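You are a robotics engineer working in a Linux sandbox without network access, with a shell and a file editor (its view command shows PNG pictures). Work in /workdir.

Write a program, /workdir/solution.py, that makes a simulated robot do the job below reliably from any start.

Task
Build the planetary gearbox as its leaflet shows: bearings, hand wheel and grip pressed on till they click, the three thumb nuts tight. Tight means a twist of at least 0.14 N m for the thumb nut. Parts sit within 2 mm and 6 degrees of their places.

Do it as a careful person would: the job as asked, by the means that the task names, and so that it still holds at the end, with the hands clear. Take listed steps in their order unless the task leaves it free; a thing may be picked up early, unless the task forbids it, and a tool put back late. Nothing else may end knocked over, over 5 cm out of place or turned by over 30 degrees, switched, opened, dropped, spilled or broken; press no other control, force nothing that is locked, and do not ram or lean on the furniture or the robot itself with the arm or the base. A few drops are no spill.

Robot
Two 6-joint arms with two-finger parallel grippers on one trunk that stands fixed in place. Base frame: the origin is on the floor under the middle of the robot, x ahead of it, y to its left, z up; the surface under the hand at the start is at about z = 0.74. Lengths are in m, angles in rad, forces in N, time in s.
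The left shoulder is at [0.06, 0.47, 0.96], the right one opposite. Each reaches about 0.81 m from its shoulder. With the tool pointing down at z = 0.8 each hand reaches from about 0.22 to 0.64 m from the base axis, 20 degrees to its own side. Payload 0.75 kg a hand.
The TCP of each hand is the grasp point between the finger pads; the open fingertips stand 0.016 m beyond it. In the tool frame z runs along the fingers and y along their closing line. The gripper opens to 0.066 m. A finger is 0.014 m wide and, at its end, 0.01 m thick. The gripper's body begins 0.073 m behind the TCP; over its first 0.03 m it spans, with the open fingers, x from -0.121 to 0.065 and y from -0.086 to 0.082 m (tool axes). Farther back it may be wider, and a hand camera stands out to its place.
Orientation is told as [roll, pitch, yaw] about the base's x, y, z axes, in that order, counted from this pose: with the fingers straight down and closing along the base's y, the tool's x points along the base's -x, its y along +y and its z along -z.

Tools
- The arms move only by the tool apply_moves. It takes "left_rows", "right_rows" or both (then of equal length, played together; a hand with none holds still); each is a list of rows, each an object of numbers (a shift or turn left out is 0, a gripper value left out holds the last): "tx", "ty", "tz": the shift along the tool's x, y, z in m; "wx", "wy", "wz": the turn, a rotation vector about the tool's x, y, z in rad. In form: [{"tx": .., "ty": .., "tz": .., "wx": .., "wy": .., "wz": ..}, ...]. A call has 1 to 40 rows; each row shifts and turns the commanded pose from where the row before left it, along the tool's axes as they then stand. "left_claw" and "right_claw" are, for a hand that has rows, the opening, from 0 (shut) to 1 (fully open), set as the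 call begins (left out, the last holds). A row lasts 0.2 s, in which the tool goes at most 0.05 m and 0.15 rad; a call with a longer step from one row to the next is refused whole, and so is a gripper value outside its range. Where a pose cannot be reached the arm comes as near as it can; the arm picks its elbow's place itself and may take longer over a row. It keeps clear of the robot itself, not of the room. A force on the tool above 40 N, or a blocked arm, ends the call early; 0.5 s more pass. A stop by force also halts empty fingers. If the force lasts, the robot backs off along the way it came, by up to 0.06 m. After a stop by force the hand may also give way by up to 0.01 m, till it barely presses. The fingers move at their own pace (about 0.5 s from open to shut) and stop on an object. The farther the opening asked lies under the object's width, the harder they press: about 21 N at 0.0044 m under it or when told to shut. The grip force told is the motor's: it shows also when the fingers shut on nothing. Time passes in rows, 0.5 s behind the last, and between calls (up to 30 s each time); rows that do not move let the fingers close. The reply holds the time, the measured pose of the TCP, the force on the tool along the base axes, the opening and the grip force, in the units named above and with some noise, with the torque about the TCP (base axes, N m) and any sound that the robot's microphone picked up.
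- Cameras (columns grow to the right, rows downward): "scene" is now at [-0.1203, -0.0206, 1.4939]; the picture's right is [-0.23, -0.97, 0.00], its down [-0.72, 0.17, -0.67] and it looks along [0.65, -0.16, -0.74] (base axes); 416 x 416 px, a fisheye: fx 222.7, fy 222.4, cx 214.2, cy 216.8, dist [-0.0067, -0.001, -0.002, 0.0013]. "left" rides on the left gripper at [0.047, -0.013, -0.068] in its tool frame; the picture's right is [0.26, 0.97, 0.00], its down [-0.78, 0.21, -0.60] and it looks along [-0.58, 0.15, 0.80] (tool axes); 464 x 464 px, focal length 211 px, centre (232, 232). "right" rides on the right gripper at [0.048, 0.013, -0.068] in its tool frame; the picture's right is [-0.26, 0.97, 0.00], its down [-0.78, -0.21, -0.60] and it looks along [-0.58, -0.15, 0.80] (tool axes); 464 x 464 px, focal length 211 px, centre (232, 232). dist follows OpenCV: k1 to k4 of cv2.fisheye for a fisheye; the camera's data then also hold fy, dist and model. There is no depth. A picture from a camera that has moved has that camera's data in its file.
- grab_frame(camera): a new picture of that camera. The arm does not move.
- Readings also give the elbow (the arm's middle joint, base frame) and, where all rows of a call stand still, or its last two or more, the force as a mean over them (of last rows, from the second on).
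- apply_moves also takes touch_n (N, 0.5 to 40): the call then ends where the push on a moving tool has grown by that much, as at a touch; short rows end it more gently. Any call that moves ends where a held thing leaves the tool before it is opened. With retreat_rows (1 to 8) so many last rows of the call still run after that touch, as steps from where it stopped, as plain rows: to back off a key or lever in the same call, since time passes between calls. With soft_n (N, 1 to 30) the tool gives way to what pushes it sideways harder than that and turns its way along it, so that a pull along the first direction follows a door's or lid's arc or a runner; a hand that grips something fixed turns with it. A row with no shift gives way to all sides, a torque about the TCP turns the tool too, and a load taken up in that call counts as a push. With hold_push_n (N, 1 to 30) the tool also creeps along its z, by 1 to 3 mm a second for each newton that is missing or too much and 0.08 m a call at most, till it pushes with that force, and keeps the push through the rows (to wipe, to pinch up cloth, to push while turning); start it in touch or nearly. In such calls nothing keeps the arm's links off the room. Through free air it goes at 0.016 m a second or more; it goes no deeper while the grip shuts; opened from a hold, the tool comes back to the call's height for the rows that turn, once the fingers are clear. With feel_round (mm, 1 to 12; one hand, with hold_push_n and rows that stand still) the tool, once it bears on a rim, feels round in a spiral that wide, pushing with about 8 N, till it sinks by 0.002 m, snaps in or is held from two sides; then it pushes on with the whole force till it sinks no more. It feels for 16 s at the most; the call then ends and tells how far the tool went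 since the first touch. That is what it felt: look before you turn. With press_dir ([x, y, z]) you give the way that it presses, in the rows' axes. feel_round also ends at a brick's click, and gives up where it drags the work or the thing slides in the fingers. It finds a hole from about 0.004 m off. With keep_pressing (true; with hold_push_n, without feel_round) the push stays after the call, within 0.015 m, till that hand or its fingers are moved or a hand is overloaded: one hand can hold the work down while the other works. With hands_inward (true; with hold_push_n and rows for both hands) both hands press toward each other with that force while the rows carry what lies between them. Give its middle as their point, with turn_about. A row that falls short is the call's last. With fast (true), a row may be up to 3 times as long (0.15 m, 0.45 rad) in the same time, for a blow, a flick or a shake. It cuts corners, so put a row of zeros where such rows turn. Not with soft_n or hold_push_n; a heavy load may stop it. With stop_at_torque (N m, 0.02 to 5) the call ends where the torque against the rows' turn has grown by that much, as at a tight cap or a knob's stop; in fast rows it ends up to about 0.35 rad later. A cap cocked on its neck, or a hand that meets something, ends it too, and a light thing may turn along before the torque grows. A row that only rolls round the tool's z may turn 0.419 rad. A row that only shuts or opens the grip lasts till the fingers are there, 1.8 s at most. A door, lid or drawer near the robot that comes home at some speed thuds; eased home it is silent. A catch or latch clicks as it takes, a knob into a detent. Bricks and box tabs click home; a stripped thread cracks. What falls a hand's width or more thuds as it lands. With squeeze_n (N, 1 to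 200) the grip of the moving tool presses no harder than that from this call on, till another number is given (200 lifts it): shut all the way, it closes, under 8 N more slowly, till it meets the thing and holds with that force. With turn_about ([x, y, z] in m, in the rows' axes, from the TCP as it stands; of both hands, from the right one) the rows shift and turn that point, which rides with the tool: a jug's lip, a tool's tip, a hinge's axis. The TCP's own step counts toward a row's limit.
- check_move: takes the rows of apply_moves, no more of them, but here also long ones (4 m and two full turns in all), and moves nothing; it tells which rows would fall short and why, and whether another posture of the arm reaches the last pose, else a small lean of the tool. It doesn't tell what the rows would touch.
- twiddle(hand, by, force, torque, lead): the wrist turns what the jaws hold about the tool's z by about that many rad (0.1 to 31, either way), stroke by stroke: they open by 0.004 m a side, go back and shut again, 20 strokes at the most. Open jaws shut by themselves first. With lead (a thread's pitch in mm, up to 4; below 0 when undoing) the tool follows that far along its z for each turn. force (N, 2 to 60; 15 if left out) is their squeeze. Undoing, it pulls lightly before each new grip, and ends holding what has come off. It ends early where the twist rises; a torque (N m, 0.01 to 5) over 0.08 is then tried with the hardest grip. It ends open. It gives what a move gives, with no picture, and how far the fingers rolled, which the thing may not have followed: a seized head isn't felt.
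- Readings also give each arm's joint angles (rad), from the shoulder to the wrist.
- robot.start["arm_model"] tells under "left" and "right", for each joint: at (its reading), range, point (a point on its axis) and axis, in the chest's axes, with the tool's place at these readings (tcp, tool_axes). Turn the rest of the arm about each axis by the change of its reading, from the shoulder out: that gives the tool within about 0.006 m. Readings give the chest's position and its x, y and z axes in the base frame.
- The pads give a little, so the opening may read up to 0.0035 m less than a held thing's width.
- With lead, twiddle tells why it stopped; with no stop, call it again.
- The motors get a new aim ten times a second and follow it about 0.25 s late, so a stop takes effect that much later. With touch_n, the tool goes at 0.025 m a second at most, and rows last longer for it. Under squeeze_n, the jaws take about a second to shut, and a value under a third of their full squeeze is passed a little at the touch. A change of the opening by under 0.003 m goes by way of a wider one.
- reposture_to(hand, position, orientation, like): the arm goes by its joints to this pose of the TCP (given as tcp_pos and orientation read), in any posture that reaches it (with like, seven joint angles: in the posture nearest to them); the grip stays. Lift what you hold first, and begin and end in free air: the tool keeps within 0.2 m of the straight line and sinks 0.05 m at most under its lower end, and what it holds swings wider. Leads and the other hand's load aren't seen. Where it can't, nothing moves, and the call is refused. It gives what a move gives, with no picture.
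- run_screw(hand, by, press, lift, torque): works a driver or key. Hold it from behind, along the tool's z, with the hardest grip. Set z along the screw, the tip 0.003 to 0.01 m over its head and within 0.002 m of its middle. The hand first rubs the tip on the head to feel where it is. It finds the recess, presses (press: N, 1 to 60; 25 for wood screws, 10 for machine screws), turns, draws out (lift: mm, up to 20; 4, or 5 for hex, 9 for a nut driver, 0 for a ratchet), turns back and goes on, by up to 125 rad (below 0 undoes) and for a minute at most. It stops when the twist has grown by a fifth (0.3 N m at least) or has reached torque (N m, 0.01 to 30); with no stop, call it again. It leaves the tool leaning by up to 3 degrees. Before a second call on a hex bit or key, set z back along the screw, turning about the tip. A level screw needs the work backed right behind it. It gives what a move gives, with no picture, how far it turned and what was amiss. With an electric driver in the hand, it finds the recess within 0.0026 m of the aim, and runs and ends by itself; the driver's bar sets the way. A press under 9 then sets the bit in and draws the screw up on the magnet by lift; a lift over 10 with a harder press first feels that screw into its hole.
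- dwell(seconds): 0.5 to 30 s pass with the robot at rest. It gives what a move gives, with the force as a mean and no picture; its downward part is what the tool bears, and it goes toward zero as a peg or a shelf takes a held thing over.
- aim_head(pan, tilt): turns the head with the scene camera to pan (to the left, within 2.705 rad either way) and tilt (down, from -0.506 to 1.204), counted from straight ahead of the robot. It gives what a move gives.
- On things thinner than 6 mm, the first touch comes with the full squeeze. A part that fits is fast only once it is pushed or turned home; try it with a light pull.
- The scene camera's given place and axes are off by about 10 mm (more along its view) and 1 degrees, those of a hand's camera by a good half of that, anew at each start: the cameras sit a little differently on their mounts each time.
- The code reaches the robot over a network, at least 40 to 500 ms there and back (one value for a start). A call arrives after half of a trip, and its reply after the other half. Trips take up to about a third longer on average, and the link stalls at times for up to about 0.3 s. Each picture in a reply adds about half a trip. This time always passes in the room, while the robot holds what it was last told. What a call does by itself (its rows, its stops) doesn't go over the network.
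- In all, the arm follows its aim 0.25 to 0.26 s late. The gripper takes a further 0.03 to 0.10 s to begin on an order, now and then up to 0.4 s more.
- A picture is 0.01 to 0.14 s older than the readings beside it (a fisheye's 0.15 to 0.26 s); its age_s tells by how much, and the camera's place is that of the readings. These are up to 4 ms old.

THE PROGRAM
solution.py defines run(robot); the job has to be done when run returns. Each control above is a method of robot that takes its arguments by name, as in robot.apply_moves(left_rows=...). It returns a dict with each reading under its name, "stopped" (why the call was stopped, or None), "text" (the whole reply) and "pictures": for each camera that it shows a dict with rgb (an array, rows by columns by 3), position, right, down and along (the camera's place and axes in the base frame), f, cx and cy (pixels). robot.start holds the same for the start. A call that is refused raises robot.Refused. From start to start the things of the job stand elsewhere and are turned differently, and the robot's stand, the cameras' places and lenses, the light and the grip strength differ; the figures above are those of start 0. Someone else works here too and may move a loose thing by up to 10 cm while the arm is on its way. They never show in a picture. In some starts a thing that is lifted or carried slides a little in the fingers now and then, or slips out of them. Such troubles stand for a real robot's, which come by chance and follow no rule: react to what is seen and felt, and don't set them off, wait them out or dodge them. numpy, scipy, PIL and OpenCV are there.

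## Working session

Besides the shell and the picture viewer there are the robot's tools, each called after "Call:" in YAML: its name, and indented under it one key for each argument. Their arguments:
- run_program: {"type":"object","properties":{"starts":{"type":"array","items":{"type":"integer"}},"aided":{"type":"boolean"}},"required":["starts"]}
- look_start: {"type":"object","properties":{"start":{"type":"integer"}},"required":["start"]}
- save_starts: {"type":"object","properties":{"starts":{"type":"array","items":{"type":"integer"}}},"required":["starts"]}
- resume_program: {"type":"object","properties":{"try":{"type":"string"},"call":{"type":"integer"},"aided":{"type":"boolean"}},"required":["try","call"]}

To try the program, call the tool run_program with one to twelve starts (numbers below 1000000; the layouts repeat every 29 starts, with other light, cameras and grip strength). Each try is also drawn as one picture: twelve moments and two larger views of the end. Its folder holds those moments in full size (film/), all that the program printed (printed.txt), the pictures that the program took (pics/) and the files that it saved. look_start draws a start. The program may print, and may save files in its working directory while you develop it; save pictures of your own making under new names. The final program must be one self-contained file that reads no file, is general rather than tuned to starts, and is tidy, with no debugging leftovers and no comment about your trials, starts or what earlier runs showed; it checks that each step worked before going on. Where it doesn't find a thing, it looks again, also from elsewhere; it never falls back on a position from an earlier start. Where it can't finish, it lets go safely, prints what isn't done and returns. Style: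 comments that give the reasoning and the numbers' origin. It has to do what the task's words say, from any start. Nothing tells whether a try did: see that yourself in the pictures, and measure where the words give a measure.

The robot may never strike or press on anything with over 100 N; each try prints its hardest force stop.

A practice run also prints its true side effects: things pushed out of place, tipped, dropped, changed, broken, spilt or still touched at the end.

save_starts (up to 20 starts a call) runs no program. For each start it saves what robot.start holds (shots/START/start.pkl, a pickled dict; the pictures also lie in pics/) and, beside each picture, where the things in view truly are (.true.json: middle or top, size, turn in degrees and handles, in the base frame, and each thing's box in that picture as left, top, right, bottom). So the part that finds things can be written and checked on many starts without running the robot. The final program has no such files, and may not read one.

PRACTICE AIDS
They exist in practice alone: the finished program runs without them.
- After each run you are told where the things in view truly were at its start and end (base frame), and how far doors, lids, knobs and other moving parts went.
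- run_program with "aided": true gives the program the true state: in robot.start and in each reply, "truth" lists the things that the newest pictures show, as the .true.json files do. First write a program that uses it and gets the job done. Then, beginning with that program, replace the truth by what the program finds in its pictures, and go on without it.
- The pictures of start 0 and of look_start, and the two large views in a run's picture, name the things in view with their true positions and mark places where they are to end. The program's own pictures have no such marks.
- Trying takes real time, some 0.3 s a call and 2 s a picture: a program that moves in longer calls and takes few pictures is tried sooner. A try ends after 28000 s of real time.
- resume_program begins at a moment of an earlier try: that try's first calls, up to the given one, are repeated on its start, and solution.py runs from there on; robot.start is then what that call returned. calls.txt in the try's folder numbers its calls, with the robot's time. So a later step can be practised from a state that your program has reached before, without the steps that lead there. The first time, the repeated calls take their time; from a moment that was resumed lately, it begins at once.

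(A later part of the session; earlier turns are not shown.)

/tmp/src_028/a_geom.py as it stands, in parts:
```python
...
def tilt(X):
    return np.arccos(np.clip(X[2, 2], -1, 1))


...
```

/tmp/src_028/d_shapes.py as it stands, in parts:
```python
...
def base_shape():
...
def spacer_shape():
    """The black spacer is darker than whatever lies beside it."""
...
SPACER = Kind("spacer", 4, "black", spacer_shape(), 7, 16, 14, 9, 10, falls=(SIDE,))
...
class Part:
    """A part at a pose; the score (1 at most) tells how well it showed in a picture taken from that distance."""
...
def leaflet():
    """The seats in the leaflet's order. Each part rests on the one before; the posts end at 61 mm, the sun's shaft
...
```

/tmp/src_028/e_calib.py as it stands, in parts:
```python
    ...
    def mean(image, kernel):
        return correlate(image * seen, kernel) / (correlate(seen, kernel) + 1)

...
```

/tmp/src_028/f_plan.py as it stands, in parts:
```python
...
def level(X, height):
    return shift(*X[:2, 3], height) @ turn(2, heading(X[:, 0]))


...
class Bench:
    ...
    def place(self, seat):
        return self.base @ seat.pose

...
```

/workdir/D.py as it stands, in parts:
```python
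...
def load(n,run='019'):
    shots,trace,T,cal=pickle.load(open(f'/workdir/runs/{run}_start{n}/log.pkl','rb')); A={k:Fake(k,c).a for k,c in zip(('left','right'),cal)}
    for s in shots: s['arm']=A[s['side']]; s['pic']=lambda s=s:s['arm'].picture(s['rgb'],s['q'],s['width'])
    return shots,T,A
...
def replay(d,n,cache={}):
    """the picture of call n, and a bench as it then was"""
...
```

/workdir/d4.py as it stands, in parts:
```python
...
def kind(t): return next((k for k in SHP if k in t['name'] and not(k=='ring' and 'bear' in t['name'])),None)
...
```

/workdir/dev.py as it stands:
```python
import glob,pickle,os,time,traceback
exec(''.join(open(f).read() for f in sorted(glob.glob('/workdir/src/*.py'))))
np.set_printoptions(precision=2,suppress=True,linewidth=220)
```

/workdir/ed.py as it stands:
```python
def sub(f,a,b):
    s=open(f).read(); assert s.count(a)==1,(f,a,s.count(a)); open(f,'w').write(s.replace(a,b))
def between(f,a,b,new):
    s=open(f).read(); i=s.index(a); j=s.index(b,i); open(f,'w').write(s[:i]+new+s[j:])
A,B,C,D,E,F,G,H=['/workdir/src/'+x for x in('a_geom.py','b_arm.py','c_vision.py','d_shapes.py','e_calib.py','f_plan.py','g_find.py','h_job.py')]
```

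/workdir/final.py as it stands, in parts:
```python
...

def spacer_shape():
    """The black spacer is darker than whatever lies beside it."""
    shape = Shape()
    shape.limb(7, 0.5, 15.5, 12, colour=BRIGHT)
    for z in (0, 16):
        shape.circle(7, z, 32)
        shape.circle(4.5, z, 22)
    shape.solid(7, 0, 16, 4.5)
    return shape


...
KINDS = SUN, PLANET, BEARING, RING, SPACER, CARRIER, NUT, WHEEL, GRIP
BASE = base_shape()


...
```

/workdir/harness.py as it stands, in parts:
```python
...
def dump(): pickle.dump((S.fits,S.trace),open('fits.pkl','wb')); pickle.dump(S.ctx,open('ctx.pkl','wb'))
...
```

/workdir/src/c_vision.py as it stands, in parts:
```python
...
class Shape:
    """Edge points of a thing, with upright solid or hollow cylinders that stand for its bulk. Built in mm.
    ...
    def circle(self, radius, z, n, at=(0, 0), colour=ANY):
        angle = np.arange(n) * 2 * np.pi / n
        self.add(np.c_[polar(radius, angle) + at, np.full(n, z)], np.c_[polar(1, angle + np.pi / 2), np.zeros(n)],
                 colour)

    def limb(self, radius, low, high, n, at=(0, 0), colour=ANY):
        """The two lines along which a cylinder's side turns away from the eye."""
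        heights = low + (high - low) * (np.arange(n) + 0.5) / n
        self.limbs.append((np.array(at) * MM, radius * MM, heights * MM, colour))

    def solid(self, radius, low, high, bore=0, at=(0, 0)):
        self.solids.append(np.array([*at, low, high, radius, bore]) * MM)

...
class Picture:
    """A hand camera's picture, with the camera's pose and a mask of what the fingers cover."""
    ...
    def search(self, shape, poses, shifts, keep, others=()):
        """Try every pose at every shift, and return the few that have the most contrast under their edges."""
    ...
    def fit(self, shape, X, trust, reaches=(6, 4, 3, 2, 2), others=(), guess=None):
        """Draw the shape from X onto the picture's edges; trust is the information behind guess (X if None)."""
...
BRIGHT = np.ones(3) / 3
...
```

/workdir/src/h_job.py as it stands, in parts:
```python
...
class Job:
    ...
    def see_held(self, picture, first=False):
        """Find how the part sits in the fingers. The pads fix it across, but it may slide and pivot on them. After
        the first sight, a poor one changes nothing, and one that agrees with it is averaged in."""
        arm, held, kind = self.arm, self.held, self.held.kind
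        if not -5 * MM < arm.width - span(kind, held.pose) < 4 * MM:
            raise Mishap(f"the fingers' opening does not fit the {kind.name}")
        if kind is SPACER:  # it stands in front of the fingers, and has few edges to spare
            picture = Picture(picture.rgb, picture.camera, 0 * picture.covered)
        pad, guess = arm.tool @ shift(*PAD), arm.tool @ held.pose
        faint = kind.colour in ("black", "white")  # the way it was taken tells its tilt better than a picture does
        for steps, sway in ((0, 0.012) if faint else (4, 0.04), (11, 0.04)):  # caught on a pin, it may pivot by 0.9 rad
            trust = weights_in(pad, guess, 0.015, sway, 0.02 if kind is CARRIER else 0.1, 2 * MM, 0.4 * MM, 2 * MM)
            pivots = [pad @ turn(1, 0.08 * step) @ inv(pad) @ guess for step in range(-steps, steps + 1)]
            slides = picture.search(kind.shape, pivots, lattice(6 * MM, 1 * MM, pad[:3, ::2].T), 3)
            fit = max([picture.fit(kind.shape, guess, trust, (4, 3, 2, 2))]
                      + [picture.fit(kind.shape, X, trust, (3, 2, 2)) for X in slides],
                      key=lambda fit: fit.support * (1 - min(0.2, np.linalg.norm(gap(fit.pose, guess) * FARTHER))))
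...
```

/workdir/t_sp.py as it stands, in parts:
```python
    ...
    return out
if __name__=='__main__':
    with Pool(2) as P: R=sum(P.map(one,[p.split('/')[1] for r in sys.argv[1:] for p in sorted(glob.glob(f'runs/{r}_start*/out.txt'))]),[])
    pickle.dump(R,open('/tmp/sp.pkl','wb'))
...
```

```bash
cd /workdir && sed -n 360,700p src/h_job.py
```

```text
                part = self.lost and self.stray(seat) or self.find(seat)
                self.lost = False
                self.grasp(part, *self.plan(part, seat))
            cost, X = self.bench.placing(self.arm, seat, self.held.pose)
            if cost < np.inf:
                return X
            self.set_down(seat)
        raise Mishap(f"the {seat.kind.name} could not be brought into a hold that suits its seat")

    # ------------------------------------------------------------ fitting

    def aligned(self, seat, X, twist=0.0):
        """The tool pose near X at which the held part is in its seat. A tilt under 2 degrees is within both the
        picture's error and the play on a post, and is left alone; a larger one is taken out as far as the arm can."""
        have, want = X @ self.held.pose, self.bench.place(seat)
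        slant = np.cross(have[:3, 2], UP)
        spin = wrap(heading(want[:, 0]) - heading(have[:, 0]), seat.kind.period) if seat.kind.period else twist
        for share in (1, 0.6, 0.3, 0):
            upright_by = share * slant * (np.linalg.norm(slant) > 0.035)
            X = nudge(have, np.r_[upright_by + UP * spin, want[:3, 3] - have[:3, 3]]) @ inv(self.held.pose)
            if self.arm.reaches(raised(X, seat.entry), 0.35):
                break
        if lean(X) > seat.steepest + 0.1 or tilt(X @ self.held.pose) > 0.13:
            raise Mishap(f"the {seat.kind.name} has turned in the fingers")
        return X

    def offset(self, seat):
        """Where the held part is, counted from its seat."""
        return (self.arm.tool @ self.held.pose - self.bench.place(seat))[:3, 3]

    def line_up(self, seat, X):
        """Hover over the seat until the picture shows the part above it. The way down drifts outward by some
        0.6 mm, so the hand starts a little inward. Each try may leave a little more shift (mm) and turn (rad)."""
        inward = np.r_[polar(0.4 * MM, heading(self.arm.shoulder - X[:3, 3])), 0]
        for aside, askew in ((0.8, 0.04), (1, 0.04), (1.3, 0.05), (2, 0.07), (3, 0.15)):
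            self.arm.arrive(shift(*inward) @ raised(X, seat.entry + HOVER))
            self.observe()
            X = self.aligned(seat, X)
            near = np.hypot(*(self.offset(seat) - inward)[:2]) < aside * MM
            if near and np.linalg.norm(gap(X, self.arm.tool)[:3]) < askew:
                return X
        raise Mishap(f"the {seat.kind.name} could not be lined up")

    def descend(self, seat, height, stride=6 * MM):
        """Command the held part down to that height over its seat."""
        self.arm.sink(self.arm.tool[2, 3] - self.offset(seat)[2] + height, stride)

    def bear(self, seat, height, friction):
        """Command the held part 6 mm past a height. True if it follows, False if the hand comes to bear on something
        before the part is low enough to be let go. A stretched arm trails by up to 5 mm and is sent on again."""
        for _ in range(3):
            self.descend(seat, height - 6 * MM, 3 * MM)
            left = self.offset(seat)[2]
            stopped = self.link.reply["stopped"] and self.arm.joints[2] > STRETCHED
            if (stopped or self.arm.push > friction + 3.5) and left > seat.release + 1.5 * MM:
                break
            if left < height - 3.5 * MM:
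                return True
        return False

    def passes(self, seat, height, pin, friction, late):
        """Take the held part through a gate at that height. If it is caught there, turn it to and fro till the teeth
        or the square's corners mesh; the ring would only drag the planets along, so it is lifted and tried again.
        Feeling for a pin can pry a part round in the fingers, so that is left to late tries with a well bent arm."""
        arm = self.arm
        if not self.bear(seat, height, friction):
            if pin and late and arm.joints[2] > STRETCHED:
                arm.press(8, (0.0,) * 3, feel_round=3)
                arm.restart()
            elif pin or seat.kind is RING:
                return False
            else:
                n = max(3, int(seat.pitch / 0.17))
                arm.press(4, np.repeat([0, 1, -1, -1, 1, 0], n) * 0.58 * seat.pitch / n, self.bench.place(seat)[:3, 3])
        self.observe()
        offset, slant = self.offset(seat), tilt(arm.tool @ self.held.pose)
        return offset[2] < height - 3.5 * MM and np.hypot(*offset[:2]) < 6 * MM and slant < 0.25

    def mount(self, seat, X):
        """Bring the held part onto its pin and let it go there. Each new try meets the teeth in another phase."""
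        arm = self.arm
        arm.travel(raised(X, seat.entry + HOVER + 0.024), max(TRAVEL, X[2, 3] + seat.entry + 0.02))
        for attempt, twist in enumerate((0, 0.4, -0.6, 0.4, -0.6)):
            picture = self.observe()
            if seat.kind is GRIP:
                self.see_crank(picture, seat)
            X = self.line_up(seat, self.aligned(seat, X, twist * seat.pitch))
            friction = arm.push
            if seat.kind is NUT:
                return self.start_nut(seat, friction)
            if all(self.passes(seat, *gate, friction, attempt > 1) for gate in seat.gates):
                self.descend(seat, seat.release)
                if seat.kind in (WHEEL, GRIP):
                    arm.press(18)
                return self.let_go()
            arm.rise(seat.entry + 0.02 - self.offset(seat)[2])
            arm.sync()
        raise Mishap(f"the {seat.kind.name} would not go on")

    def start_nut(self, seat, friction):
        """Set the held nut on its post's tip, and turn it onto the thread about the post's axis."""
        self.bear(seat, seat.entry, friction)
        rows = 15 if lean(self.arm.tool) < 0.05 else 6  # a leaning hand swings wide
        self.arm.press(4, (0.0,) * 2 + (0.13,) * rows, self.bench.place(seat)[:3, 3])
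        self.arm.restart()
        self.let_go()

    def sight(self, picture, seat):
        """Fit a part that sits on a seat's pin. The height at which it belongs is given the benefit of a doubt."""
        bench, kind, X = self.bench, seat.kind, self.bench.place(seat)
        others = [(bench.gearbox, bench.base)] * (seat not in bench.fitted) + self.carried()
        steps = 0 if kind is not WHEEL else 8 if seat in bench.fitted else 36  # its square looks alike every 18 steps
        poses = [X @ turn(2, step * np.pi / 36) for step in range(-steps, steps + 1)]
        heights = np.outer(np.arange(-2 * MM, seat.entry + 4 * MM, 0.5 * MM), UP)
        play = 1 * MM if kind in (RING, GRIP) else 0.5 * MM
        trust = weights(0.03, 0.03, 0.05, play, play, 3 * MM)
        starts = picture.search(kind.shape, poses, heights, 4, others)
        starts += picture.search(kind.shape, poses, STILL, 1, others)
        return max((picture.fit(kind.shape, Y, trust, (3, 2, 2), others) for Y in starts),
                   key=lambda fit: max(0, fit.support) * (1 + 0.25 * ((fit.pose - X)[2, 3] < 3 * MM)))

    def inspect(self, seat, doubt=False):
        """The part that sits on a seat's pin, seen at 30 degrees from the vertical so that its height shows, and if
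        need be from other sides; None if none shows. A bare post has half of a nut's edges and can have most of a
        spacer's, as the base has of the ring's, so in doubt the part's colour has to be there too."""
        bench, kind, fits = self.bench, seat.kind, []
        point = carry(bench.place(seat), UP * kind.height)
        self.use(self.arm if needed_pitch(self.arm, point) < 0.55 else self.fitter(seat))
        for swing in (0, 0.7, -0.7):
            self.arm.travel(self.viewpoint(self.arm, point, 0.14, swing, 0.35), TRAVEL - 0.03, FULL_OPENING)
            picture = self.observe(seat)
            fit = self.sight(picture, seat)
            pale = doubt and kind is not NUT and Survey(picture, bench).fill(Part(kind, fit.pose)) < 0.35
            if np.hypot(*(fit.pose - bench.place(seat))[:2, 3]) < 3 * MM and not pale:
                fits.append((fit.share, inv(bench.base) @ fit.pose))
                if fit.share > 0.55:
                    break
        share, pose = max(fits, key=lambda fit: fit[0], default=(0, None))
        return Part(kind, bench.base @ pose, share) if share > (0.55 if doubt or kind is NUT else 0.35) else None

    def stance(self, point, pad, openings, part=None):
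        """The arm and tool pose that bring a pad point to a point on the gearbox, clear of all else, and of a part
        that waits on its pin, at these openings."""
        bench, loose = self.bench, self.bench.loose
        bench.loose = loose + ([Part(part.kind, part.pose)] if part else [])
        stiffness = 3 if part and part.kind is NUT else 0
        ways = [(sum(bench.cost(arm, raised(X, 6 * MM), opening) for opening in openings) + 0.3 * (arm is not self.arm)
                 + 0.02 * np.linalg.norm(gap(X, arm.tool)[:3]) + stiffness * pitch, arm, X)
                for arm in self.arms for least in [needed_pitch(arm, point)]
                for pitch in np.arange(0, min(0.5, least + 0.22), 0.05) for yaw in YAWS[::2]
                for X in [hand_pose(point, yaw, pitch) @ shift(*-pad(pitch))]]
        bench.loose = loose
        cost, arm, X = min(ways, key=lambda way: way[0])
        if cost == np.inf:
            raise Mishap("no hand can get at the gearbox")
        return arm, X

    def track(self, X, seat):
        """A tool pose on the gearbox, shifted along with the base as a new picture shows it."""
        pad, before = carry(X, AXIS_PAD), self.bench.base
        self.observe(seat)
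        return shift(*(carry(self.bench.base @ inv(before), pad) - pad)) @ X

    def approach(self, arm, X, height, opening, seat=None):
        """Hover that high over a tool pose on the gearbox; returns the pose as the base then shows."""
        self.use(arm)
        arm.travel(raised(X, height + 0.022 + max(0.0, MAT + 0.075 - X[2, 3])), MAT + 0.115, opening)
        X = self.track(X, seat)
        arm.arrive(raised(X, height), 0.8 * MM, 3, 0.02)
        return X

    def tamp(self, seat, part, force):
        """Press a part home with the fingertips, which straddle its pin. Returns how high over its seat it then is,
        as they feel it."""
        kind = part.kind
        top = carry(part.pose, UP * kind.height)
        if kind is RING:  # on the side that stands highest
            top = max(carry(part.pose, np.c_[polar(0.063, YAWS), np.full(36, kind.height)]), key=lambda point: point[2])
        wide = kind.straddle + 15 * MM * (kind.straddle > 0)  # the hand comes in up to 7 mm to one side
        arm, X = self.stance(top, lambda pitch: np.array([4 + 8 * pitch, 0, 16]) * MM, (kind.straddle, wide), part)
        X = self.approach(arm, X, 8 * MM, wide, seat)
        arm.grip(kind.straddle, 2)
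        arm.sink(X[2, 3] + 2 * MM)
        arm.press(force, (0.0,) * 10)
        felt = (arm.tool - X)[2, 3] + top[2] - kind.height - self.bench.place(seat)[2, 3]
        if felt > 2 * MM:  # a finger may have caught on a post or on the shaft
            self.bench.spurned.append(X)
        arm.grip(wide, 1)
        arm.rise(0.05)
        arm.sync()
        return felt

    def twist(self, angle):
        """Shut the fingers hard on a nut and turn on from that roll by small steps, until the twist is well over
        what is asked or the pads slip. Returns the twist that was kept up."""
        arm, twists = self.arm, [0.0] * 3
        arm.grip(0, 3, squeeze_n=200)
        while len(twists) < 17 and min(twists[-2:]) < TIGHT + 0.07 and arm.width > NUT.width - 4 * MM:
            twists.append(arm.roll(angle + 0.04 * (len(twists) - 2)))
        return max(np.median(twists[k:k + 3]) for k in range(len(twists) - 2))

    def tighten(self, seat, part):
        """Run a started nut down with strokes of the wrist, under a squeeze so light that the pads slip harmlessly
        once it has seated. True if it then takes the twist. The fingertips keep midway between the carrier and the
        nut's top, 7 mm from each, and open to midway between the nut and the shaft."""
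        place, wide, tight = self.bench.place(seat), NUT.width + 7 * MM, False
        enough = TIGHT + 0.05  # the readings scatter by that much, so a narrow pass has to be repeated
        above = np.clip((part.pose - place)[2, 3] - 0.8 * MM, 0, seat.entry)
        arm, X = self.stance(carry(place, UP * 10 * MM), lambda pitch: UP * (13 + 5 * pitch) * MM, (wide,), part)
        X = self.approach(arm, X, 19 * MM, wide, seat)
        arm.lower(X[2, 3] + 0.75 * above)
        start = np.clip(arm.sense * arm.goal[5], -2, 1.5) - 0.3  # about where the fingers close level
        for stroke in range(int(above / LEAD) + 5):
            left = max(0.0, above - stroke * LEAD)
            if left < 0.4 * LEAD and stroke and arm.poise(X, start):
                twist = self.twist(start)
                tight, enough = twist > enough, TIGHT if twist > TIGHT else enough
                arm.grip(wide, 2)
            if tight or not arm.poise(raised(X, 0.75 * left), -STROKE):
                break
            arm.grip(0, 3, squeeze_n=8)
            arm.roll(STROKE)
            held = arm.width > NUT.width - 4 * MM
            arm.grip(wide, 2, squeeze_n=200)
            if not held:
                break
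            X = self.track(X, seat)
        arm.grip(NUT.width + SLACK, 1)
        arm.rise(0.05)
        arm.sync()
        return tight

    def finish(self, seat, clicks):
        """See to it that a part on its pin is home: low enough, clicked if it should, tight if it is a nut. Where
        the pictures leave a doubt, the height is felt. False if it is not on, or has had to be taken off again."""
        kind, felt = seat.kind, np.inf
        for force in (10, 16, 22, None):
            part, place = self.inspect(seat), self.bench.place(seat)
            if kind is NUT:
                if part is not None and force == 22 and (part.pose - place)[2, 3] < -3 * MM:
                    part.pose = raised(place, kind.height) @ turn(0, HEAD)  # on its head, it has slid past the thread
                    self.grasp(part, *self.plan(part, seat))
                    return False
                if part is None or self.tighten(seat, part):
                    return part is not None
                continue
            there = part is not None and (part.score > 0.55 or kind is SPACER)
            seen = there and (part.pose - place)[2, 3] < 3 * MM and tilt(part.pose) < 0.06
            clicked = self.link.clicks > clicks
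            if not (seen or clicked) and felt < (2 * MM if kind is BEARING and not there else -4 * MM):
                return False
            if part is not None and kind is WHEEL:
                seat.pose = level(inv(self.bench.base) @ part.pose, seat.pose[2, 3])
            if (seen or abs(felt) < 2 * MM) and (clicked or not seat.click or not force and felt < 1 * MM):
                return True
            if part is not None and not seen and (not force or kind is RING and felt < np.inf):
                self.grasp(part, *self.plan(part, seat))
                return False
            if force:
                felt = self.tamp(seat, part or Part(kind, place), force if seat.click else force / 2)
        raise Mishap(f"the {kind.name} does not go home")

    def recover(self, seat):
        """Get the hand free and empty. True if it still had its part and has set it down."""
        arm = self.arm
        arm.restart()
        for _ in range(2):
            if self.held and arm.width > 0.5 * min(self.held.kind.width, self.held.kind.height):
                try:
                    arm.rise(0.05)
                    arm.sync()
                    self.set_down(seat)
                    return True
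                except Mishap as mishap:
                    print(mishap)
        self.lost |= bool(self.held) and np.hypot(*(arm.tool - self.bench.base)[:2, 3]) < 0.25
        self.let_go()
        arm.sync()
        return False

    def build(self, seat):
        """Fit one part. One that has got away from the fingers may have fallen onto its pin."""
        clicks, placed, astray, troubled, patience = self.link.clicks, False, False, False, 14
        if seat.kind is GRIP:
            seat.pose = shift(*carry(self.bench.fitted[-1].pose, np.r_[CRANK, 10] * MM))
        while patience > 0:
            try:
                if troubled and self.recover(seat):
                    astray = False
                    self.review()
                troubled = False
                if not placed and not (astray and self.inspect(seat, doubt=True)):
                    astray = False
                    X = self.fetch(seat)
                    astray = True
                    self.mount(seat, X)
                placed, self.lost = True, False
                if self.finish(seat, clicks):
                    return self.bench.add(seat)
                placed, astray, self.lost = False, False, not self.held
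            except Mishap as mishap:
                print(mishap)
                troubled = True
            patience -= 4 if placed else 1  # finish() has already made several tries of its own
        raise GiveUp(f"the {seat.kind.name} could not be fitted")

    def leave(self, seat):
        """Put down what is still held, and take the hand clear."""
        for _ in range(3):
            try:
                if self.held:
                    self.recover(seat)
                return self.park(self.arm)
            except Mishap as mishap:
                print(mishap)


def follow_part(part, before, handle):
    """The level motion of a part's handle since it was thought to be at that pose."""
    a, b = (carry(X, handle) for X in (before, part.pose))
    axis = 0 if part.kind is CARRIER else 2
    turned = wrap(heading(part.pose[:, axis]) - heading(before[:, axis])) if axis == 0 or lying(before) else 0
    return shift(*b) @ turn(2, turned) @ shift(*-a)


def run(robot):
    job, seats = Job(robot), leaflet()
    seat = seats[0]
    try:
        job.prepare()
        for seat in seats:
            job.build(seat)
    except GiveUp as trouble:
        print(f"Stopped: {trouble}. Not fitted:", ", ".join(left.kind.name for left in seats[len(job.bench.fitted):]))
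    finally:
        job.leave(seat)
```

```bash
cd /workdir && cat D.py && cat t_sv.py && nproc
```

```text
from exp2 import *
class Fake:
    def __init__(s,side,c): 
        s.a=Arm.__new__(Arm); Chain.__init__(s.a,side); s.a.side=side; s.a.offsets,s.a.sag,s.a.mount=c
def load(n,run='019'):
    shots,trace,T,cal=pickle.load(open(f'/workdir/runs/{run}_start{n}/log.pkl','rb')); A={k:Fake(k,c).a for k,c in zip(('left','right'),cal)}
    for s in shots: s['arm']=A[s['side']]; s['pic']=lambda s=s:s['arm'].picture(s['rgb'],s['q'],s['width'])
    return shots,T,A
NS=[1,3,4,5,6,9,10,12,14,15,17,19]
def sheet(ims,cols,name='a'):
    ims=list(ims)
    while len(ims)%cols: ims.append(ims[0]*0)
    cv2.imwrite(f'/workdir/v/{name}.png',np.vstack([np.hstack(ims[r:r+cols]) for r in range(0,len(ims),cols)])[...,::-1])
def crop(rgb,uv,h,S,gam=.8):
    M=np.array([[S/2/h,0,S/2-.5-uv[0]*S/2/h],[0,S/2/h,S/2-.5-uv[1]*S/2/h]]); return cv2.warpAffine((255*(rgb/255.)**gam).astype(np.uint8),M,(S,S),flags=cv2.INTER_CUBIC),M
def dots(im,M,uv,c=(0,255,0)):
    for u,v in np.atleast_2d(uv)@M[:,:2].T+M[:,2]:
        if abs(u)<3000 and abs(v)<3000: cv2.circle(im,(int(u*16),int(v*16)),10,c,-1,16,4)
def label(im,t): im=np.ascontiguousarray(im[::-1,::-1]); cv2.putText(im,t,(2,11),0,.4,(0,255,255),1); return im

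_P={}
def pic_file(d,n,trace):
    if d not in _P: _P[d]=dict(zip([i+1 for i,t in enumerate(trace) if t[0]=='grab_frame'],sorted((f for f in glob.glob(f'runs/{d}/pics/*.png') if '/000_' not in f),key=lambda f:int(f.split('/')[-1].split('_')[0]))))
    return _P[d][n]
def replay(d,n,cache={}):
    """the picture of call n, and a bench as it then was"""
    if d not in cache: cache[d]=pickle.load(open(f'runs/{d}/fits.pkl','rb')),pickle.load(open(f'runs/{d}/ctx.pkl','rb'))
    (fits,trace),ctx=cache[d]; C=ctx[n]; SH={k.name:k for k in KINDS}; b=Bench(); b.base=C['base']; b.lay_out(C['mat'])
    for nm,X in C['fitted']: b.add(Part(SH[nm],X))
    b.loose=[Part(SH[nm],X,s) for nm,X,s in C['loose']]
    p=Picture(cv2.imread(pic_file(d,n,trace))[...,::-1].copy(),C['camera'],finger_mask(C['mount'],C['width']))
    return p,b,C,[f for f in fits if f[0][0]==n],trace[n-1][2].get('truth')
from D import *
R=sorted([r for r in pickle.load(open('/tmp/sp.pkl','rb')) if r[0]=='held'],key=lambda r:-r[3]); ims=[]; seen=set()
for r in R:
    d,n=r[5].split(':'); n=int(n)
    if (d,n//30) in seen: continue
    seen.add((d,n//30)); d=('028' if int(d)>199 else '025')+'_start'+d; p,b,C,F,T=replay(d,n); f=[f for f in F if f[1]=='held'][0]
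    j=Job.__new__(Job); j.bench=b; j.arm=type('A',(),dict(tool=C['tool'],width=C['width']))(); j.held=Part(SPACER,C['held'][1],.5); g=j.see_held(p,True)
    for X,t in((f[4],'old %.2f'%f[5]),(g.pose,'new %.2f d%.1f'%(g.share,r[3]))):
        uv=p.project(carry(X,p.marks(SPACER.shape,X,())[:,0])); im,M=crop(np.uint8(255*(p.rgb/255)**.6),p.project(Part(SPACER,f[4]).middle),48,240); dots(im,M,uv); ims.append(label(im,r[5]+' '+t))
    if len(ims)>=18: break
sheet(ims,6)
2
```

```bash
cd /workdir && cat > t_sh.py <<'EOF'
"""held spacer: limb polarity variants, by scatter within a hold"""
from D import *
import sys
from multiprocessing import Pool
def variant(c):
    s=Shape()
    if c is not None: s.limb(7,0.5,15.5,12,colour=c)
    for z in (0,16): s.circle(7,z,32); s.circle(4.5,z,22)
    s.solid(7,0,16,4.5); return s
V={'in':variant(-BRIGHT),'out':variant(BRIGHT),'any':variant(ANY)}
def one(d):
    cv2.setNumThreads(1); fits,tr=pickle.load(open(f'runs/{d}/fits.pkl','rb')); ctx=pickle.load(open(f'runs/{d}/ctx.pkl','rb')); eps=[]; pn=-99
    for f in fits:
        n=f[0][0]
        if n in ctx and f[1]=='held' and f[3]=='spacer':
            if n-pn>12: eps.append([])
            eps[-1].append(n); pn=n
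    out=[]
    for ep in eps:
        ep=ep[:5]
        if len(ep)<3: continue
        row={}
        for k,s in V.items():
            SPACER.shape=s; P=[]; j=Job.__new__(Job)
            for i,n in enumerate(ep):
                p,b,C,F,T=replay(d,n); j.bench=b; j.arm=type('A',(),dict(tool=C['tool'],width=C['width']))()
                if not i: h0=C['held'][1]
                j.held=Part(SPACER,h0,.5)
                try: g=j.see_held(p,True); P.append([*(Part(SPACER,j.held.pose).middle*1e3),*np.degrees(j.held.pose[:3,2]),g.share])
                except Mishap: P.append([np.nan]*7)
            row[k]=np.array(P)
        out.append((d,ep,row))
    return out
if __name__=='__main__':
    with Pool(2) as P: R=sum(P.map(one,[p.split('/')[1] for r in sys.argv[1:] for p in sorted(glob.glob(f'runs/{r}_start*/out.txt'))]),[])
    pickle.dump(R,open('/tmp/sh.pkl','wb'))
    for k in V:
        D=np.vstack([np.abs(r[k]-np.nanmedian(np.vstack([r[k][1:]]),0)) for _,_,r in R]); S=np.concatenate([r[k][:,6] for _,_,r in R])
        print(k,len(R),'nan',np.isnan(S).sum(),'share',np.nanpercentile(S,[5,50]).round(2),'mean',np.nanmean(D[:,:6],0).round(2),'p95',np.nanpercentile(D[:,:6],95,0).round(2), 'mid y',np.nanmean([np.nanmedian(r[k][:,1]) for _,_,r in R]).round(2))
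EOF
time python3 t_sh.py 025 028 2>&1 | tail
```

```text
in 93 nan 0 share [0.54 0.64] mean [0.24 0.02 0.34 0.28 0.31 0.04] p95 [0.77 0.06 1.2  0.96 1.01 0.25] mid y -0.0
out 93 nan 0 share [0.55 0.68] mean [0.17 0.01 0.31 0.24 0.29 0.04] p95 [0.64 0.05 1.16 0.88 0.91 0.2 ] mid y -0.0
any 93 nan 0 share [0.59 0.73] mean [0.23 0.01 0.32 0.26 0.34 0.04] p95 [0.79 0.05 1.28 0.92 1.03 0.19] mid y -0.0
real	0m37.671s
user	1m4.427s
sys	0m8.225s
```

```bash
cd /workdir && cat > t_sh2.py <<'EOF'
from t_sh import *
def one(d):
    cv2.setNumThreads(1); fits,tr=pickle.load(open(f'runs/{d}/fits.pkl','rb')); ctx=pickle.load(open(f'runs/{d}/ctx.pkl','rb')); eps=[]; pn=-99; seats=leaflet()
    for f in fits:
        n=f[0][0]
        if n in ctx and f[1]=='held' and f[3]=='spacer':
            if n-pn>12: eps.append([])
            eps[-1].append(n); pn=n
    out=[]
    for ep in eps:
        if len(ep)<4: continue
        n=ep[-1]; p,b,C,F,T=replay(d,n); B=[g for g in F if g[1]=='base']
        if not B: continue
        b.base=level(B[-1][4],B[-1][4][2,3]); seat=seats[len(C['fitted'])]; place=b.place(seat)
        if ((C['tool']@C['held'][1])-place)[2,3]>seat.entry-3e-3: continue
        row={}
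        for k,s in V.items():
            SPACER.shape=s; j=Job.__new__(Job); P=[]
            for i,m in enumerate(ep[:-1]):
                p,b2,C2,F,T=replay(d,m); j.bench=b2; j.arm=type('A',(),dict(tool=C2['tool'],width=C2['width']))()
                if not i: j.held=Part(SPACER,C2['held'][1],.5)
                try: j.see_held(p,not i)
                except Mishap: pass
            e=C['tool'][:3,:3].T@(Part(SPACER,C['tool']@j.held.pose).middle-place[:3,3])*[1,1,0] if 0 else C['tool'][:3,:3].T@((Part(SPACER,C['tool']@j.held.pose).middle-place[:3,3])*[1,1,0])
            row[k]=np.r_[e*1e3,np.degrees(tilt(C['tool']@j.held.pose)),j.held.pose[2,3]*1e3]
        out.append((d,n,row))
    return out
if __name__=='__main__':
    with Pool(2) as P: R=sum(P.map(one,[p.split('/')[1] for r in sys.argv[1:] for p in sorted(glob.glob(f'runs/{r}_start*/out.txt'))]),[])
    for k in V:
        A=np.array([r[k] for _,_,r in R]); print(k,len(A),'mean',A.mean(0).round(2),'sd',A.std(0).round(2),'p95',np.percentile(np.abs(A),95,0).round(2),'max',np.abs(A).max(0).round(2))
    w=sorted(R,key=lambda r:-abs(r[2]['out'][0]))[:6]
    for d,n,r in w: print(d,n,{k:r[k].round(1).tolist() for k in r})
EOF
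time python3 t_sh2.py 025 028 2>&1 | tail -12
```

```text
in 93 mean [ 0.21 -0.   -0.02  0.87 16.33] sd [0.46 0.4  0.11 0.52 1.71] p95 [ 0.86  0.76  0.25  1.89 19.1 ] max [ 1.5   1.09  0.51  2.43 22.31]
out 93 mean [-0.   -0.   -0.01  0.99 16.65] sd [0.78 0.41 0.17 0.67 1.78] p95 [ 1.42  0.79  0.29  2.39 19.92] max [ 3.67  1.08  0.92  3.31 22.31]
any 93 mean [ 0.14 -0.   -0.02  0.99 16.24] sd [1.1  0.41 0.14 0.78 1.74] p95 [ 1.29  0.78  0.25  1.91 19.08] max [ 8.75  1.09  0.92  5.61 22.18]
025_start23 507 {'in': [-0.3, -0.8, 0.0, 0.3, 18.6], 'out': [3.7, -0.9, -0.7, 2.4, 14.1], 'any': [-0.2, -0.9, 0.0, 0.4, 18.5]}
025_start62 708 {'in': [0.4, -0.9, -0.2, 0.4, 17.4], 'out': [2.9, -1.1, -0.9, 2.1, 14.2], 'any': [2.9, -1.1, -0.9, 1.6, 14.2]}
028_start205 1243 {'in': [-0.3, 0.5, -0.0, 0.9, 19.0], 'out': [-2.2, 0.5, -0.0, 0.8, 22.3], 'any': [-0.4, 0.5, -0.0, 1.0, 19.1]}
028_start204 511 {'in': [0.0, -0.3, -0.0, 1.3, 16.0], 'out': [1.5, -0.2, -0.0, 0.6, 14.1], 'any': [-0.1, -0.3, -0.0, 1.1, 16.2]}
025_start27 510 {'in': [0.0, 0.5, -0.0, 1.3, 15.6], 'out': [-1.5, 0.4, 0.3, 1.0, 17.6], 'any': [-0.7, 0.4, 0.1, 0.4, 16.6]}
025_start21 696 {'in': [1.5, -0.0, 0.0, 1.4, 13.2], 'out': [1.4, -0.0, 0.0, 1.5, 13.3], 'any': [1.6, -0.0, 0.0, 1.6, 13.1]}
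real	0m30.216s
user	0m51.256s
sys	0m6.957s
```

```bash
cd /workdir && sed -i "s/^V=.*/V={'in':variant(-BRIGHT),'out':variant(None)}/" t_sh.py && time python3 t_sh2.py 025 028 2>&1 | tail -9; grep -n "kind.shape" src/h_job.py | head -30
```

```text
in 93 mean [ 0.21 -0.   -0.02  0.87 16.33] sd [0.46 0.4  0.11 0.52 1.71] p95 [ 0.86  0.76  0.25  1.89 19.1 ] max [ 1.5   1.09  0.51  2.43 22.31]
out 93 mean [-0.01 -0.    0.    0.81 16.65] sd [0.48 0.4  0.1  0.55 1.63] p95 [ 0.96  0.76  0.22  1.99 19.42] max [ 1.45  1.07  0.45  2.68 22.39]
028_start206 485 {'in': [0.9, -0.3, -0.2, 1.1, 18.2], 'out': [1.4, -0.3, -0.3, 1.0, 17.6]}
025_start21 696 {'in': [1.5, -0.0, 0.0, 1.4, 13.2], 'out': [1.3, -0.0, 0.0, 1.1, 13.5]}
028_start207 690 {'in': [1.2, -0.2, -0.5, 2.1, 17.1], 'out': [1.0, -0.2, -0.5, 2.2, 17.2]}
025_start63 1034 {'in': [1.1, 0.7, -0.0, 0.8, 15.2], 'out': [1.0, 0.7, -0.0, 0.5, 15.3]}
028_start202 499 {'in': [1.2, 0.5, 0.0, 0.5, 15.5], 'out': [1.0, 0.5, 0.0, 0.8, 16.0]}
028_start208 478 {'in': [-0.8, -0.5, 0.2, 0.5, 17.2], 'out': [-1.0, -0.5, 0.3, 0.9, 17.4]}
198:            slides = picture.search(kind.shape, pivots, lattice(6 * MM, 1 * MM, pad[:3, ::2].T), 3)
199:            fit = max([picture.fit(kind.shape, guess, trust, (4, 3, 2, 2))]
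200:                      + [picture.fit(kind.shape, X, trust, (3, 2, 2)) for X in slides],
222:        others = self.carried() + ([(seat.kind.shape, bench.place(seat))] if seat else [])
247:        return [(self.held.kind.shape, self.arm.tool @ self.held.pose)] if self.held else []
330:            fit = max((picture.fit(kind.shape, X, trust, (4, 3, 2, 2), others, part.pose)
331:                       for X in picture.search(kind.shape, [part.pose], lattice(reach, 0.7 * MM, LEVEL), 3, others)),
476:        starts = picture.search(kind.shape, poses, heights, 4, others)
477:        starts += picture.search(kind.shape, poses, STILL, 1, others)
478:        return max((picture.fit(kind.shape, Y, trust, (3, 2, 2), others) for Y in starts),
real	0m20.109s
user	0m33.630s
sys	0m4.774s
```

```bash
cd /workdir && python3 - <<'EOF'
from ed import *
sub(D,'''def spacer_shape():
    """The black spacer is darker than whatever lies beside it."""
    shape = Shape()
    shape.limb(7, 0.5, 15.5, 12, colour=BRIGHT)
''','''def spacer_shape(sides=True):
    """The black spacer is darker than whatever lies beside it, but for the fingers."""
    shape = Shape()
    if sides:
        shape.limb(7, 0.5, 15.5, 12, colour=BRIGHT)
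''')
sub(D,"BASE = base_shape()\n","BASE, SPACER_ENDS = base_shape(), spacer_shape(sides=False)\n")
sub(H,'''        arm, held, kind = self.arm, self.held, self.held.kind
        if not -5''','''        arm, held, kind, shape = self.arm, self.held, self.held.kind, self.held.kind.shape
        if not -5''')
sub(H,'''        if kind is SPACER:  # it stands in front of the fingers, and has few edges to spare
            picture = Picture(picture.rgb, picture.camera, 0 * picture.covered)
''','''        if kind is SPACER:  # it stands in front of the fingers, against which only its ends show
            picture, shape = Picture(picture.rgb, picture.camera, 0 * picture.covered), SPACER_ENDS
''')
sub(H,'''picture.search(kind.shape, pivots,''','''picture.search(shape, pivots,''')
sub(H,'''max([picture.fit(kind.shape, guess, trust, (4, 3, 2, 2))]
                      + [picture.fit(kind.shape, X, trust''','''max([picture.fit(shape, guess, trust, (4, 3, 2, 2))]
                      + [picture.fit(shape, X, trust''')
EOF
python3 t_sp.py 025 028 2>&1 | grep -v "^  " ; python3 - <<'EOF'
import pickle
R=sorted([r for r in pickle.load(open('/tmp/sp.pkl','rb')) if r[0]=='held'],key=lambda r:r[1]); print([(r[5],round(r[1],2)) for r in R[:6]]); R.sort(key=lambda r:-r[3]); print([(r[5],round(r[3],1)) for r in R[:8]])
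EOF
(SEED=1 timeout 500 python3 mock3.py 17 4 2>&1 | tail -15)
```

```text
bareS 72 med [0.46 0.65 1.75 0.05] p5 [0.36 0.57 0.55 0.  ] p95 [ 0.58  1.   34.25  0.22]
bareT 21 med [0.45 0.89 2.28 0.09] p5 [0.37 0.82 1.17 0.02] p95 [0.53 0.94 4.47 0.23]
held 254 med [0.74 0.64 0.36 0.3 ] p5 [0.62 0.54 0.04 0.04] p95 [0.84 0.75 1.46 1.42]
onS 72 med [0.71 0.62 0.15 0.54] p5 [ 0.58  0.56 -2.14  0.37] p95 [0.82 0.73 1.59 0.67]
onT 21 med [0.74 0.63 0.61 0.67] p5 [ 0.65  0.56 -1.36  0.62] p95 [0.79 0.71 1.6  0.73]
[('207:690', np.float64(0.49)), ('21:696', np.float64(0.54)), ('211:461', np.float64(0.54)), ('27:502', np.float64(0.57)), ('211:426', np.float64(0.57)), ('206:2073', np.float64(0.58))]
[('21:696', np.float64(8.0)), ('202:1010', np.float64(5.5)), ('200:516', np.float64(5.2)), ('206:2068', np.float64(4.2)), ('206:539', np.float64(3.1)), ('209:588', np.float64(2.8)), ('209:1107', np.float64(2.8)), ('209:1098', np.float64(2.6))]
17 t1133 cpu40 draw-20,35 gearR0.40 gearR0.40 gearR0.05(2s)>0.37,-0.03 t0 gearL0.05 ringR0.40(2s) ringR0.30(2s) ringR(3s)>0.37,-0.03 t0 ringL0.05 acerL0.50>0.55,0.33 t0 acerR0.30 acerR0.50 rierR0.60>0.40,-0.10 t0 rierL0.30(3s) ringR0.40(3s) N0.00/1.29 N0.00/0.78  nutL0.50>0.55,0.33 t0 N0.00/1.16 acer/t90L0.60(5s)>0.55,0.36 t90 acer/t90L0.85(3s)>0.47,0.19 t9 gripL0.40
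4 t1185 cpu46 draw-25,25 gearR0.50>0.36,-0.02 t0 gearL0.05 gear/t22R(3s) gear/t15R ringL0.50(2s) ringR0.50(3s)>0.35,-0.01 t0 ringR0.20 acerR0.50(5s)>0.38,-0.02 t0 acerL0.05 acerR0.50(5s)>0.38,-0.02 t0 acerL0.05 acerR0.20 rierL0.70>0.56,0.27 t0 ringR0.40(4s) N0.00/1.04 N0.00/1.45 N0.00/1.13 acer/t90L0.60(4s)>0.55,0.36 t90 acer/t90L0.85(3s)>0.47,0.19 t9 gripR0.50>0.38,-0.02 t0 gripL0.05
```

```bash
cd /workdir && cat src/g_find.py
```

```text
# ---------------------------------------------------------------- finding the mat and the parts

TABLE_TINT = np.array([0.09, -0.06, 0.12])  # the grey table beside the tan mat, as tint() tells them


def find_mat(shots, base):
    """The rectangle that holds the most of the colour that lies round the base."""
    out = np.linalg.norm(GROUND - base[:2, 3], axis=2)
    votes, views = np.zeros(out.shape), np.full(out.shape, 0.1)
    for group in shots:  # each camera has its own colour cast
        maps = (overhead(arm.picture(*shot), MAT) for arm, *shot in group)
        maps = [(logs[..., 0] - logs[..., 2], seen) for logs, seen in maps]
        tan = np.median(np.concatenate([warm[seen & (out > 0.085) & (out < 0.105)] for warm, seen in maps]))
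        for warm, seen in maps:
            votes += seen * np.clip(1 + 2 * (warm - tan) / (TABLE_TINT[2] - TABLE_TINT[1]), -1, 1)
            views += seen
    found, offsets = [], np.dstack(np.mgrid[-70:71, -130:131]) * 2 * CELL
    for yaw in np.arange(-0.2, 0.2, 0.006):
        inside = (np.abs(offsets @ turn(2, yaw)[:2, :2]) < MAT_SIZE / 2).all(2)
        score = correlate((votes / views)[::2, ::2], inside / inside.sum())
        found.append((score.max(), yaw, GROUND[::2, ::2][np.unravel_index(score.argmax(), score.shape)]))
    _, yaw, middle = max(found, key=lambda rectangle: rectangle[0])
    return shift(*middle, MAT) @ turn(2, yaw)


class Survey:
    """A picture laid on the plane of the parts' middles and sorted by colour."""

    HEIGHT = MAT + 6 * MM

    def __init__(self, picture, bench):
        self.eye, self.bench = picture.camera[:3, 3], bench
        logs, seen = overhead(picture, self.HEIGHT)
        below = self.onto(np.dstack([GROUND, np.full(seen.shape, self.HEIGHT)]), MAT)
        self.inside = bench.inside(np.dstack([below, np.zeros(seen.shape)]))
        self.seen = seen & bench.region & ~self.paint(bench.gearbox, bench.base, 4 * MM)
        ground = self.seen & (self.inside > -0.03)
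        tints = tint(logs)
        plain = tints - (self.inside < 0)[..., None] * TABLE_TINT
        usual = np.median(plain[ground][::5], axis=0) if ground.any() else np.zeros(3)
        # The light falls unevenly, so brightness counts from the middle value within 45 mm.
        coarse = np.where(self.seen, plain[..., 0] - usual[0], 0)[::4, ::4]
        local = cv2.medianBlur(np.clip(128 + 100 * coarse, 78, 178).astype(np.uint8), 15) / 100 - 1.28
        light = plain[..., 0] - usual[0] - cv2.resize(local, seen.shape[::-1])
        _, red, blue = (tints - usual).transpose(2, 0, 1)
        on_mat = self.inside > 3 * MM
        grey = (np.abs(red + 0.06) < 0.12) & (np.abs(blue - 0.11) < 0.12) & (blue - red > 0.11 * on_mat)
        seal = ((red > 0.17) & (blue > -0.1)).astype(np.uint8)
        # Each limit lies about midway between the part's colour and the nearest other, as the pictures show them.
        masks = {
            "gold": (blue < -0.3) | (blue < -0.1) & (light > 0.35),
            "red": (red > 0.45) & (blue > -0.15),
            "seal": cv2.dilate(cv2.morphologyEx(seal, cv2.MORPH_CLOSE, np.ones((9, 9))), np.ones((3, 3))) > 0,
            "teal": (red < -0.35) & (blue < -0.55 * red),
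            "blue": (red < -0.12) & (blue > 0.28) & (blue > -0.55 * red),
            "black": (light < np.select([~on_mat, grey], [-0.35, -0.2], -0.6)) & (blue > -0.1) & (np.abs(red) < 0.25),
            "white": grey & ((light > 0.2) | on_mat & (light > -0.15))}
        # The mat's side, its shadow and the floor beyond the table are dark bands along the mat, over 60 mm long. The
        # label near its edge is a white one, once the letters are filled in.
        ends = (np.round(20 + np.outer((-20, 20), axis)).astype(int).tolist() for axis in bench.mat[1::-1, :2].T)
        lines = [cv2.line(np.zeros((41, 41), np.uint8), *pair, 1) for pair in ends]
        label = (masks["white"] & seen & (np.abs(self.inside - 0.012) < 0.016)).view(np.uint8)
        self.bands = {}
        for kind, mask in ((SPACER, (masks["black"] & seen).view(np.uint8)),
                           (GRIP, cv2.morphologyEx(label, cv2.MORPH_CLOSE, np.ones((5, 5))))):
            self.bands[kind] = np.any([cv2.morphologyEx(mask, cv2.MORPH_OPEN, line) for line in lines], 0) & self.seen
            masks[kind.colour] &= ~self.bands[kind]
        self.masks = {colour: mask & self.seen for colour, mask in masks.items()}
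        self.colours, self.shown = masks, seen  # with the gearbox left in

    def onto(self, points, height):
        """Where the rays to these points meet a level plane."""
        return self.eye[:2] + (points - self.eye)[..., :2] * (height - self.eye[2]) / (points - self.eye)[..., 2:]

    def paint(self, shape, X, margin=0.0, corner=(0, 0), size=GROUND.shape[:2]):
        """The cells that a shape at X covers, in a window of the plane."""
        def fill(circles, value):
            cells = (self.onto(carry(X, circles), self.HEIGHT) - GROUND[0, 0]) / CELL - corner
            cv2.fillConvexPoly(mask, cv2.convexHull(np.round(8 * cells[:, ::-1]).astype(np.int32)), value, shift=3)

        mask, circle = np.zeros(size, np.uint8), np.c_[polar(1, YAWS[::2]), np.zeros(18)]
        for x, y, low, high, radius, bore in shape.solids:
            fill(np.vstack([circle * (radius + margin - CELL / 2) + [x, y, z] for z in (low, high)]), 1)
            if shape is RING.shape:  # only the ring's bore is wide enough to show the ground
                fill(circle * bore + [x, y, (low + high) / 2], 0)
        return mask > 0

    def fill(self, part):
        """How much of a part's silhouette has its colour."""
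        body = self.paint(part.kind.shape, part.pose) & self.shown
        return (self.colours[part.kind.colour] & body).sum() / (body.sum() + 1)

    def match(self, kind, X, reach):
        """Slide a part's silhouette by up to that many cells: its colour should fill it and end at it. Returns the
        best agreement (1 at most), the pose there, and the share of the silhouette that the picture shows."""
        half = int((kind.radius + 0.8 * kind.height) / CELL) + 6
        middle = np.round((self.onto(X[:3, 3], self.HEIGHT) - GROUND[0, 0]) / CELL).astype(int)
        body = self.paint(kind.shape, X, corner=middle - half, size=(2 * half + 1,) * 2)
        out = cv2.distanceTransform((~body).view(np.uint8), cv2.DIST_L2, 3)
        rim = (out > 1.5) & (out < 5.5)
        window = np.float32([[1, 0, half + reach - middle[1]], [0, 1, half + reach - middle[0]]])
        colour, seen, bands = (cv2.warpAffine(mask.view(np.uint8), window, (2 * (half + reach) + 1,) * 2, flags=0)
                               for mask in (self.masks[kind.colour], self.seen, self.bands.get(kind, self.seen)))
        fill, edge = (np.float32(area / (area.sum() + 1)) for area in (body, rim))
        score = cv2.matchTemplate(np.float32(np.where(seen, colour, 0.3)), fill - 1.5 * edge, cv2.TM_CCORR)
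        if kind in self.bands:  # a band of its colour may hide a piece of it
            score += 0.5 * cv2.matchTemplate(np.float32(bands), fill, cv2.TM_CCORR)
        i, j = np.unravel_index(score.argmax(), score.shape)
        shown = (seen[i:i + len(body), j:j + len(body)] * body).sum() / (body.sum() + 1)
        return score[i, j], shift((i - reach) * CELL, (j - reach) * CELL) @ X, shown

    def patches(self, kind):
        """The middles of the few patches of a kind's colour that are most nearly of its size."""
        cells = int((kind.radius + 0.016) / (2 * CELL))
        out = np.hypot(*np.mgrid[-cells:cells + 1, -cells:cells + 1]) * 2 * CELL - kind.radius
        disc, rim = out < 0, (out > 6 * MM) & (out < 15 * MM)
        mask = cv2.blur(self.masks[kind.colour].astype(np.float32), (3, 3))[::2, ::2]
        score = correlate(mask, disc / disc.sum() - 1.5 * rim / rim.sum())
        for _ in range(kind.count + 3):
            point = GROUND[::2, ::2][np.unravel_index(score.argmax(), score.shape)]
            if score.max() < (0.1 if kind.radius > 0.04 else 0.25):  # ring and carrier fill a third of their disc
                break
            score[np.square(GROUND[::2, ::2] - point).sum(2) < (kind.radius + 8 * MM) ** 2] = 0
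            yield point

    def parts(self, kinds):
        """The parts that the picture seems to show."""
        found = []
        for kind in kinds:
            for point in self.patches(kind):
                tries = [self.match(kind, X, 4 + int(kind.radius / 0.005))
                         for X in self.bench.attitudes(kind, point, coarse=True)]
                score, X, _ = max(tries, key=lambda guess: guess[0] - 0.05 * (tilt(guess[1]) > 1))
                score, X, _ = self.match(kind, self.bench.settle(kind, X), 3)
                found.append(Part(kind, X, score, np.linalg.norm(X[:3, 3] - self.eye)))
        return found


def note(picture, bench):
    """Bring the loose parts and the bare ground up to date with a picture; the nearer picture counts."""
    survey, fitted = Survey(picture, bench), [seat.kind for seat in bench.fitted]
    parts = survey.parts([kind for kind in KINDS if fitted.count(kind) < kind.count])
    for part in bench.loose:
        score, X, shown = survey.match(part.kind, part.pose, 8)
        distance = np.linalg.norm(X[:3, 3] - survey.eye)
        if shown > 0.9 and (distance < part.distance + 0.02 or score < 0.1 and distance < 0.3):
            part = Part(part.kind, X, score, distance)
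        parts.append(part)
    bench.loose = []
    for part in sorted(parts, key=lambda part: -part.score):
        # Bits of a large part look like small ones, so a doubtful small part leaves room for a larger.
        taken = [other for other in bench.loose if other.score > 0.8 or other.kind.radius >= part.kind.radius]
        taken += [mirage for mirage in bench.mirages if mirage.kind is part.kind and part.score < 0.8]
        wanted = part.score > 0.35 and sum(other.kind is part.kind for other in bench.loose) < part.kind.count + 3
        if wanted and not any(part.overlaps(other) for other in taken):
            bench.loose.append(part)
    near = survey.seen & (np.square(GROUND - survey.eye[:2]).sum(2) < 0.22 ** 2)
    clutter = cv2.morphologyEx(np.any(list(survey.masks.values()), 0).view(np.uint8), cv2.MORPH_OPEN, np.ones((2, 2)))
    for part in bench.loose:
        if part.score > 0.7:
            clutter[survey.paint(part.kind.shape, part.pose, 3 * MM)] = 0
    bench.clutter[near] = clutter[near]


def locate(picture, part, bench):
    """Fit a part near where it was thought to be, however it rests. A doubtful one may be half shadow."""
    kind, others = part.kind, bench.things(part.middle, 0.06, part)
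    poses, fits = bench.attitudes(kind, part.middle), []
    around = lattice(6 * MM if part.score > 0.7 else 13 * MM, 1 * MM, LEVEL)
    for low, high in ((-1, 0.01), (0.01, 1), (1, 3), (3, 4)):  # level, leaning, on its side, on its head
        group = [X for X in poses if low < tilt(X) <= high]
        for X in picture.search(kind.shape, group, around, 3, others) if group else ():
            sway = 0.08 if high == 1 else 0.01
            trust = weights(sway, sway, 0.1, 3 * MM, 3 * MM, 2 * MM + kind.perch)
            fit = picture.fit(kind.shape, bench.settle(kind, X), trust, (4, 3, 2, 2), others)
            if not fits or abs(tilt(fit.pose) - tilt(X)) < 0.2:  # it cannot rest at a tilt between these
                fits.append(fit)
    # Parts mostly stand level, so a picture has to speak clearly for anything else.
    return max(fits, key=lambda fit: fit.support * (1 - 0.1 * (tilt(fit.pose) > 0.09) - 0.1 * (tilt(fit.pose) > 2.6)))


def fallen(views, kind, bench):
    """The pose of a part that lies on the gearbox but on no pin, or None; poses and cameras are in the base's frame.
    One picture leaves its distance open, so each guess is slid along its ray to where the others agree. The
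    gearbox's own edges can mimic up to 0.3 of a part's."""
    others, half = [(bench.gearbox, np.eye(4))], min(kind.height, 0.025) / 2
    slopes = np.arange(1, 5 if kind in (SPACER, BEARING) else 8) * np.pi / 8
    rests = [turn(2, yaw) @ turn(1, slope) @ shift(z=-half)
             for slope, yaw in [(0, 0), (HEAD, 0)] + [(slope, yaw) for slope in slopes for yaw in YAWS[::3]]]
    tops = [0.019] + [0.053] * any(seat.kind is CARRIER for seat in bench.fitted)
    loose, firm = weights(0.15, 0.15, 0.15, *[4 * MM] * 3), weights(0.03, 0.03, 0.03, *[0.7 * MM] * 3)

    def off_pins(X):
        return np.linalg.norm(carry(X, UP * half)[:2] - np.r_[POSTS * MM, [(0, 0)]], axis=1).min() > 6 * MM

    guesses, found = [], [(0.35, None)]
    for view, top, tile in product(views[:2], tops, lattice(0.048, 0.048, LEVEL)):
        poses = [shift(*tile[:2], top - lowest(kind, X)) @ X for X in rests]
        for X in view.search(kind.shape, poses, lattice(0.024, 2 * MM, LEVEL), 5):
            guesses.append((view.fit(kind.shape, X, loose, (3, 2, 2)), view))
    guesses = sorted((guess for guess in guesses if off_pins(guess[0].pose)), key=lambda guess: -guess[0].support)
    for fit, view in guesses[:25]:
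        ray = np.outer(np.arange(-0.1, 0.1, 0.005), carry(fit.pose, UP * half) - view.camera[:3, 3])
        (X,), trust = views[view is views[0]].search(kind.shape, [fit.pose], ray, 1), loose
        for picture in views:
            fit = picture.fit(kind.shape, X, trust, (3, 2, 2), others)
            X, trust = fit.pose, trust + fit.information / 4
        support = sum(max(0, picture.fit(kind.shape, X, firm, (2, 2), others).support) for picture in views)
        whole = sum(len(picture.marks(kind.shape, X, ())) for picture in views)
        found.append((off_pins(X) * support / max(1, whole), X))
    return max(found, key=lambda guess: guess[0])[1]
```

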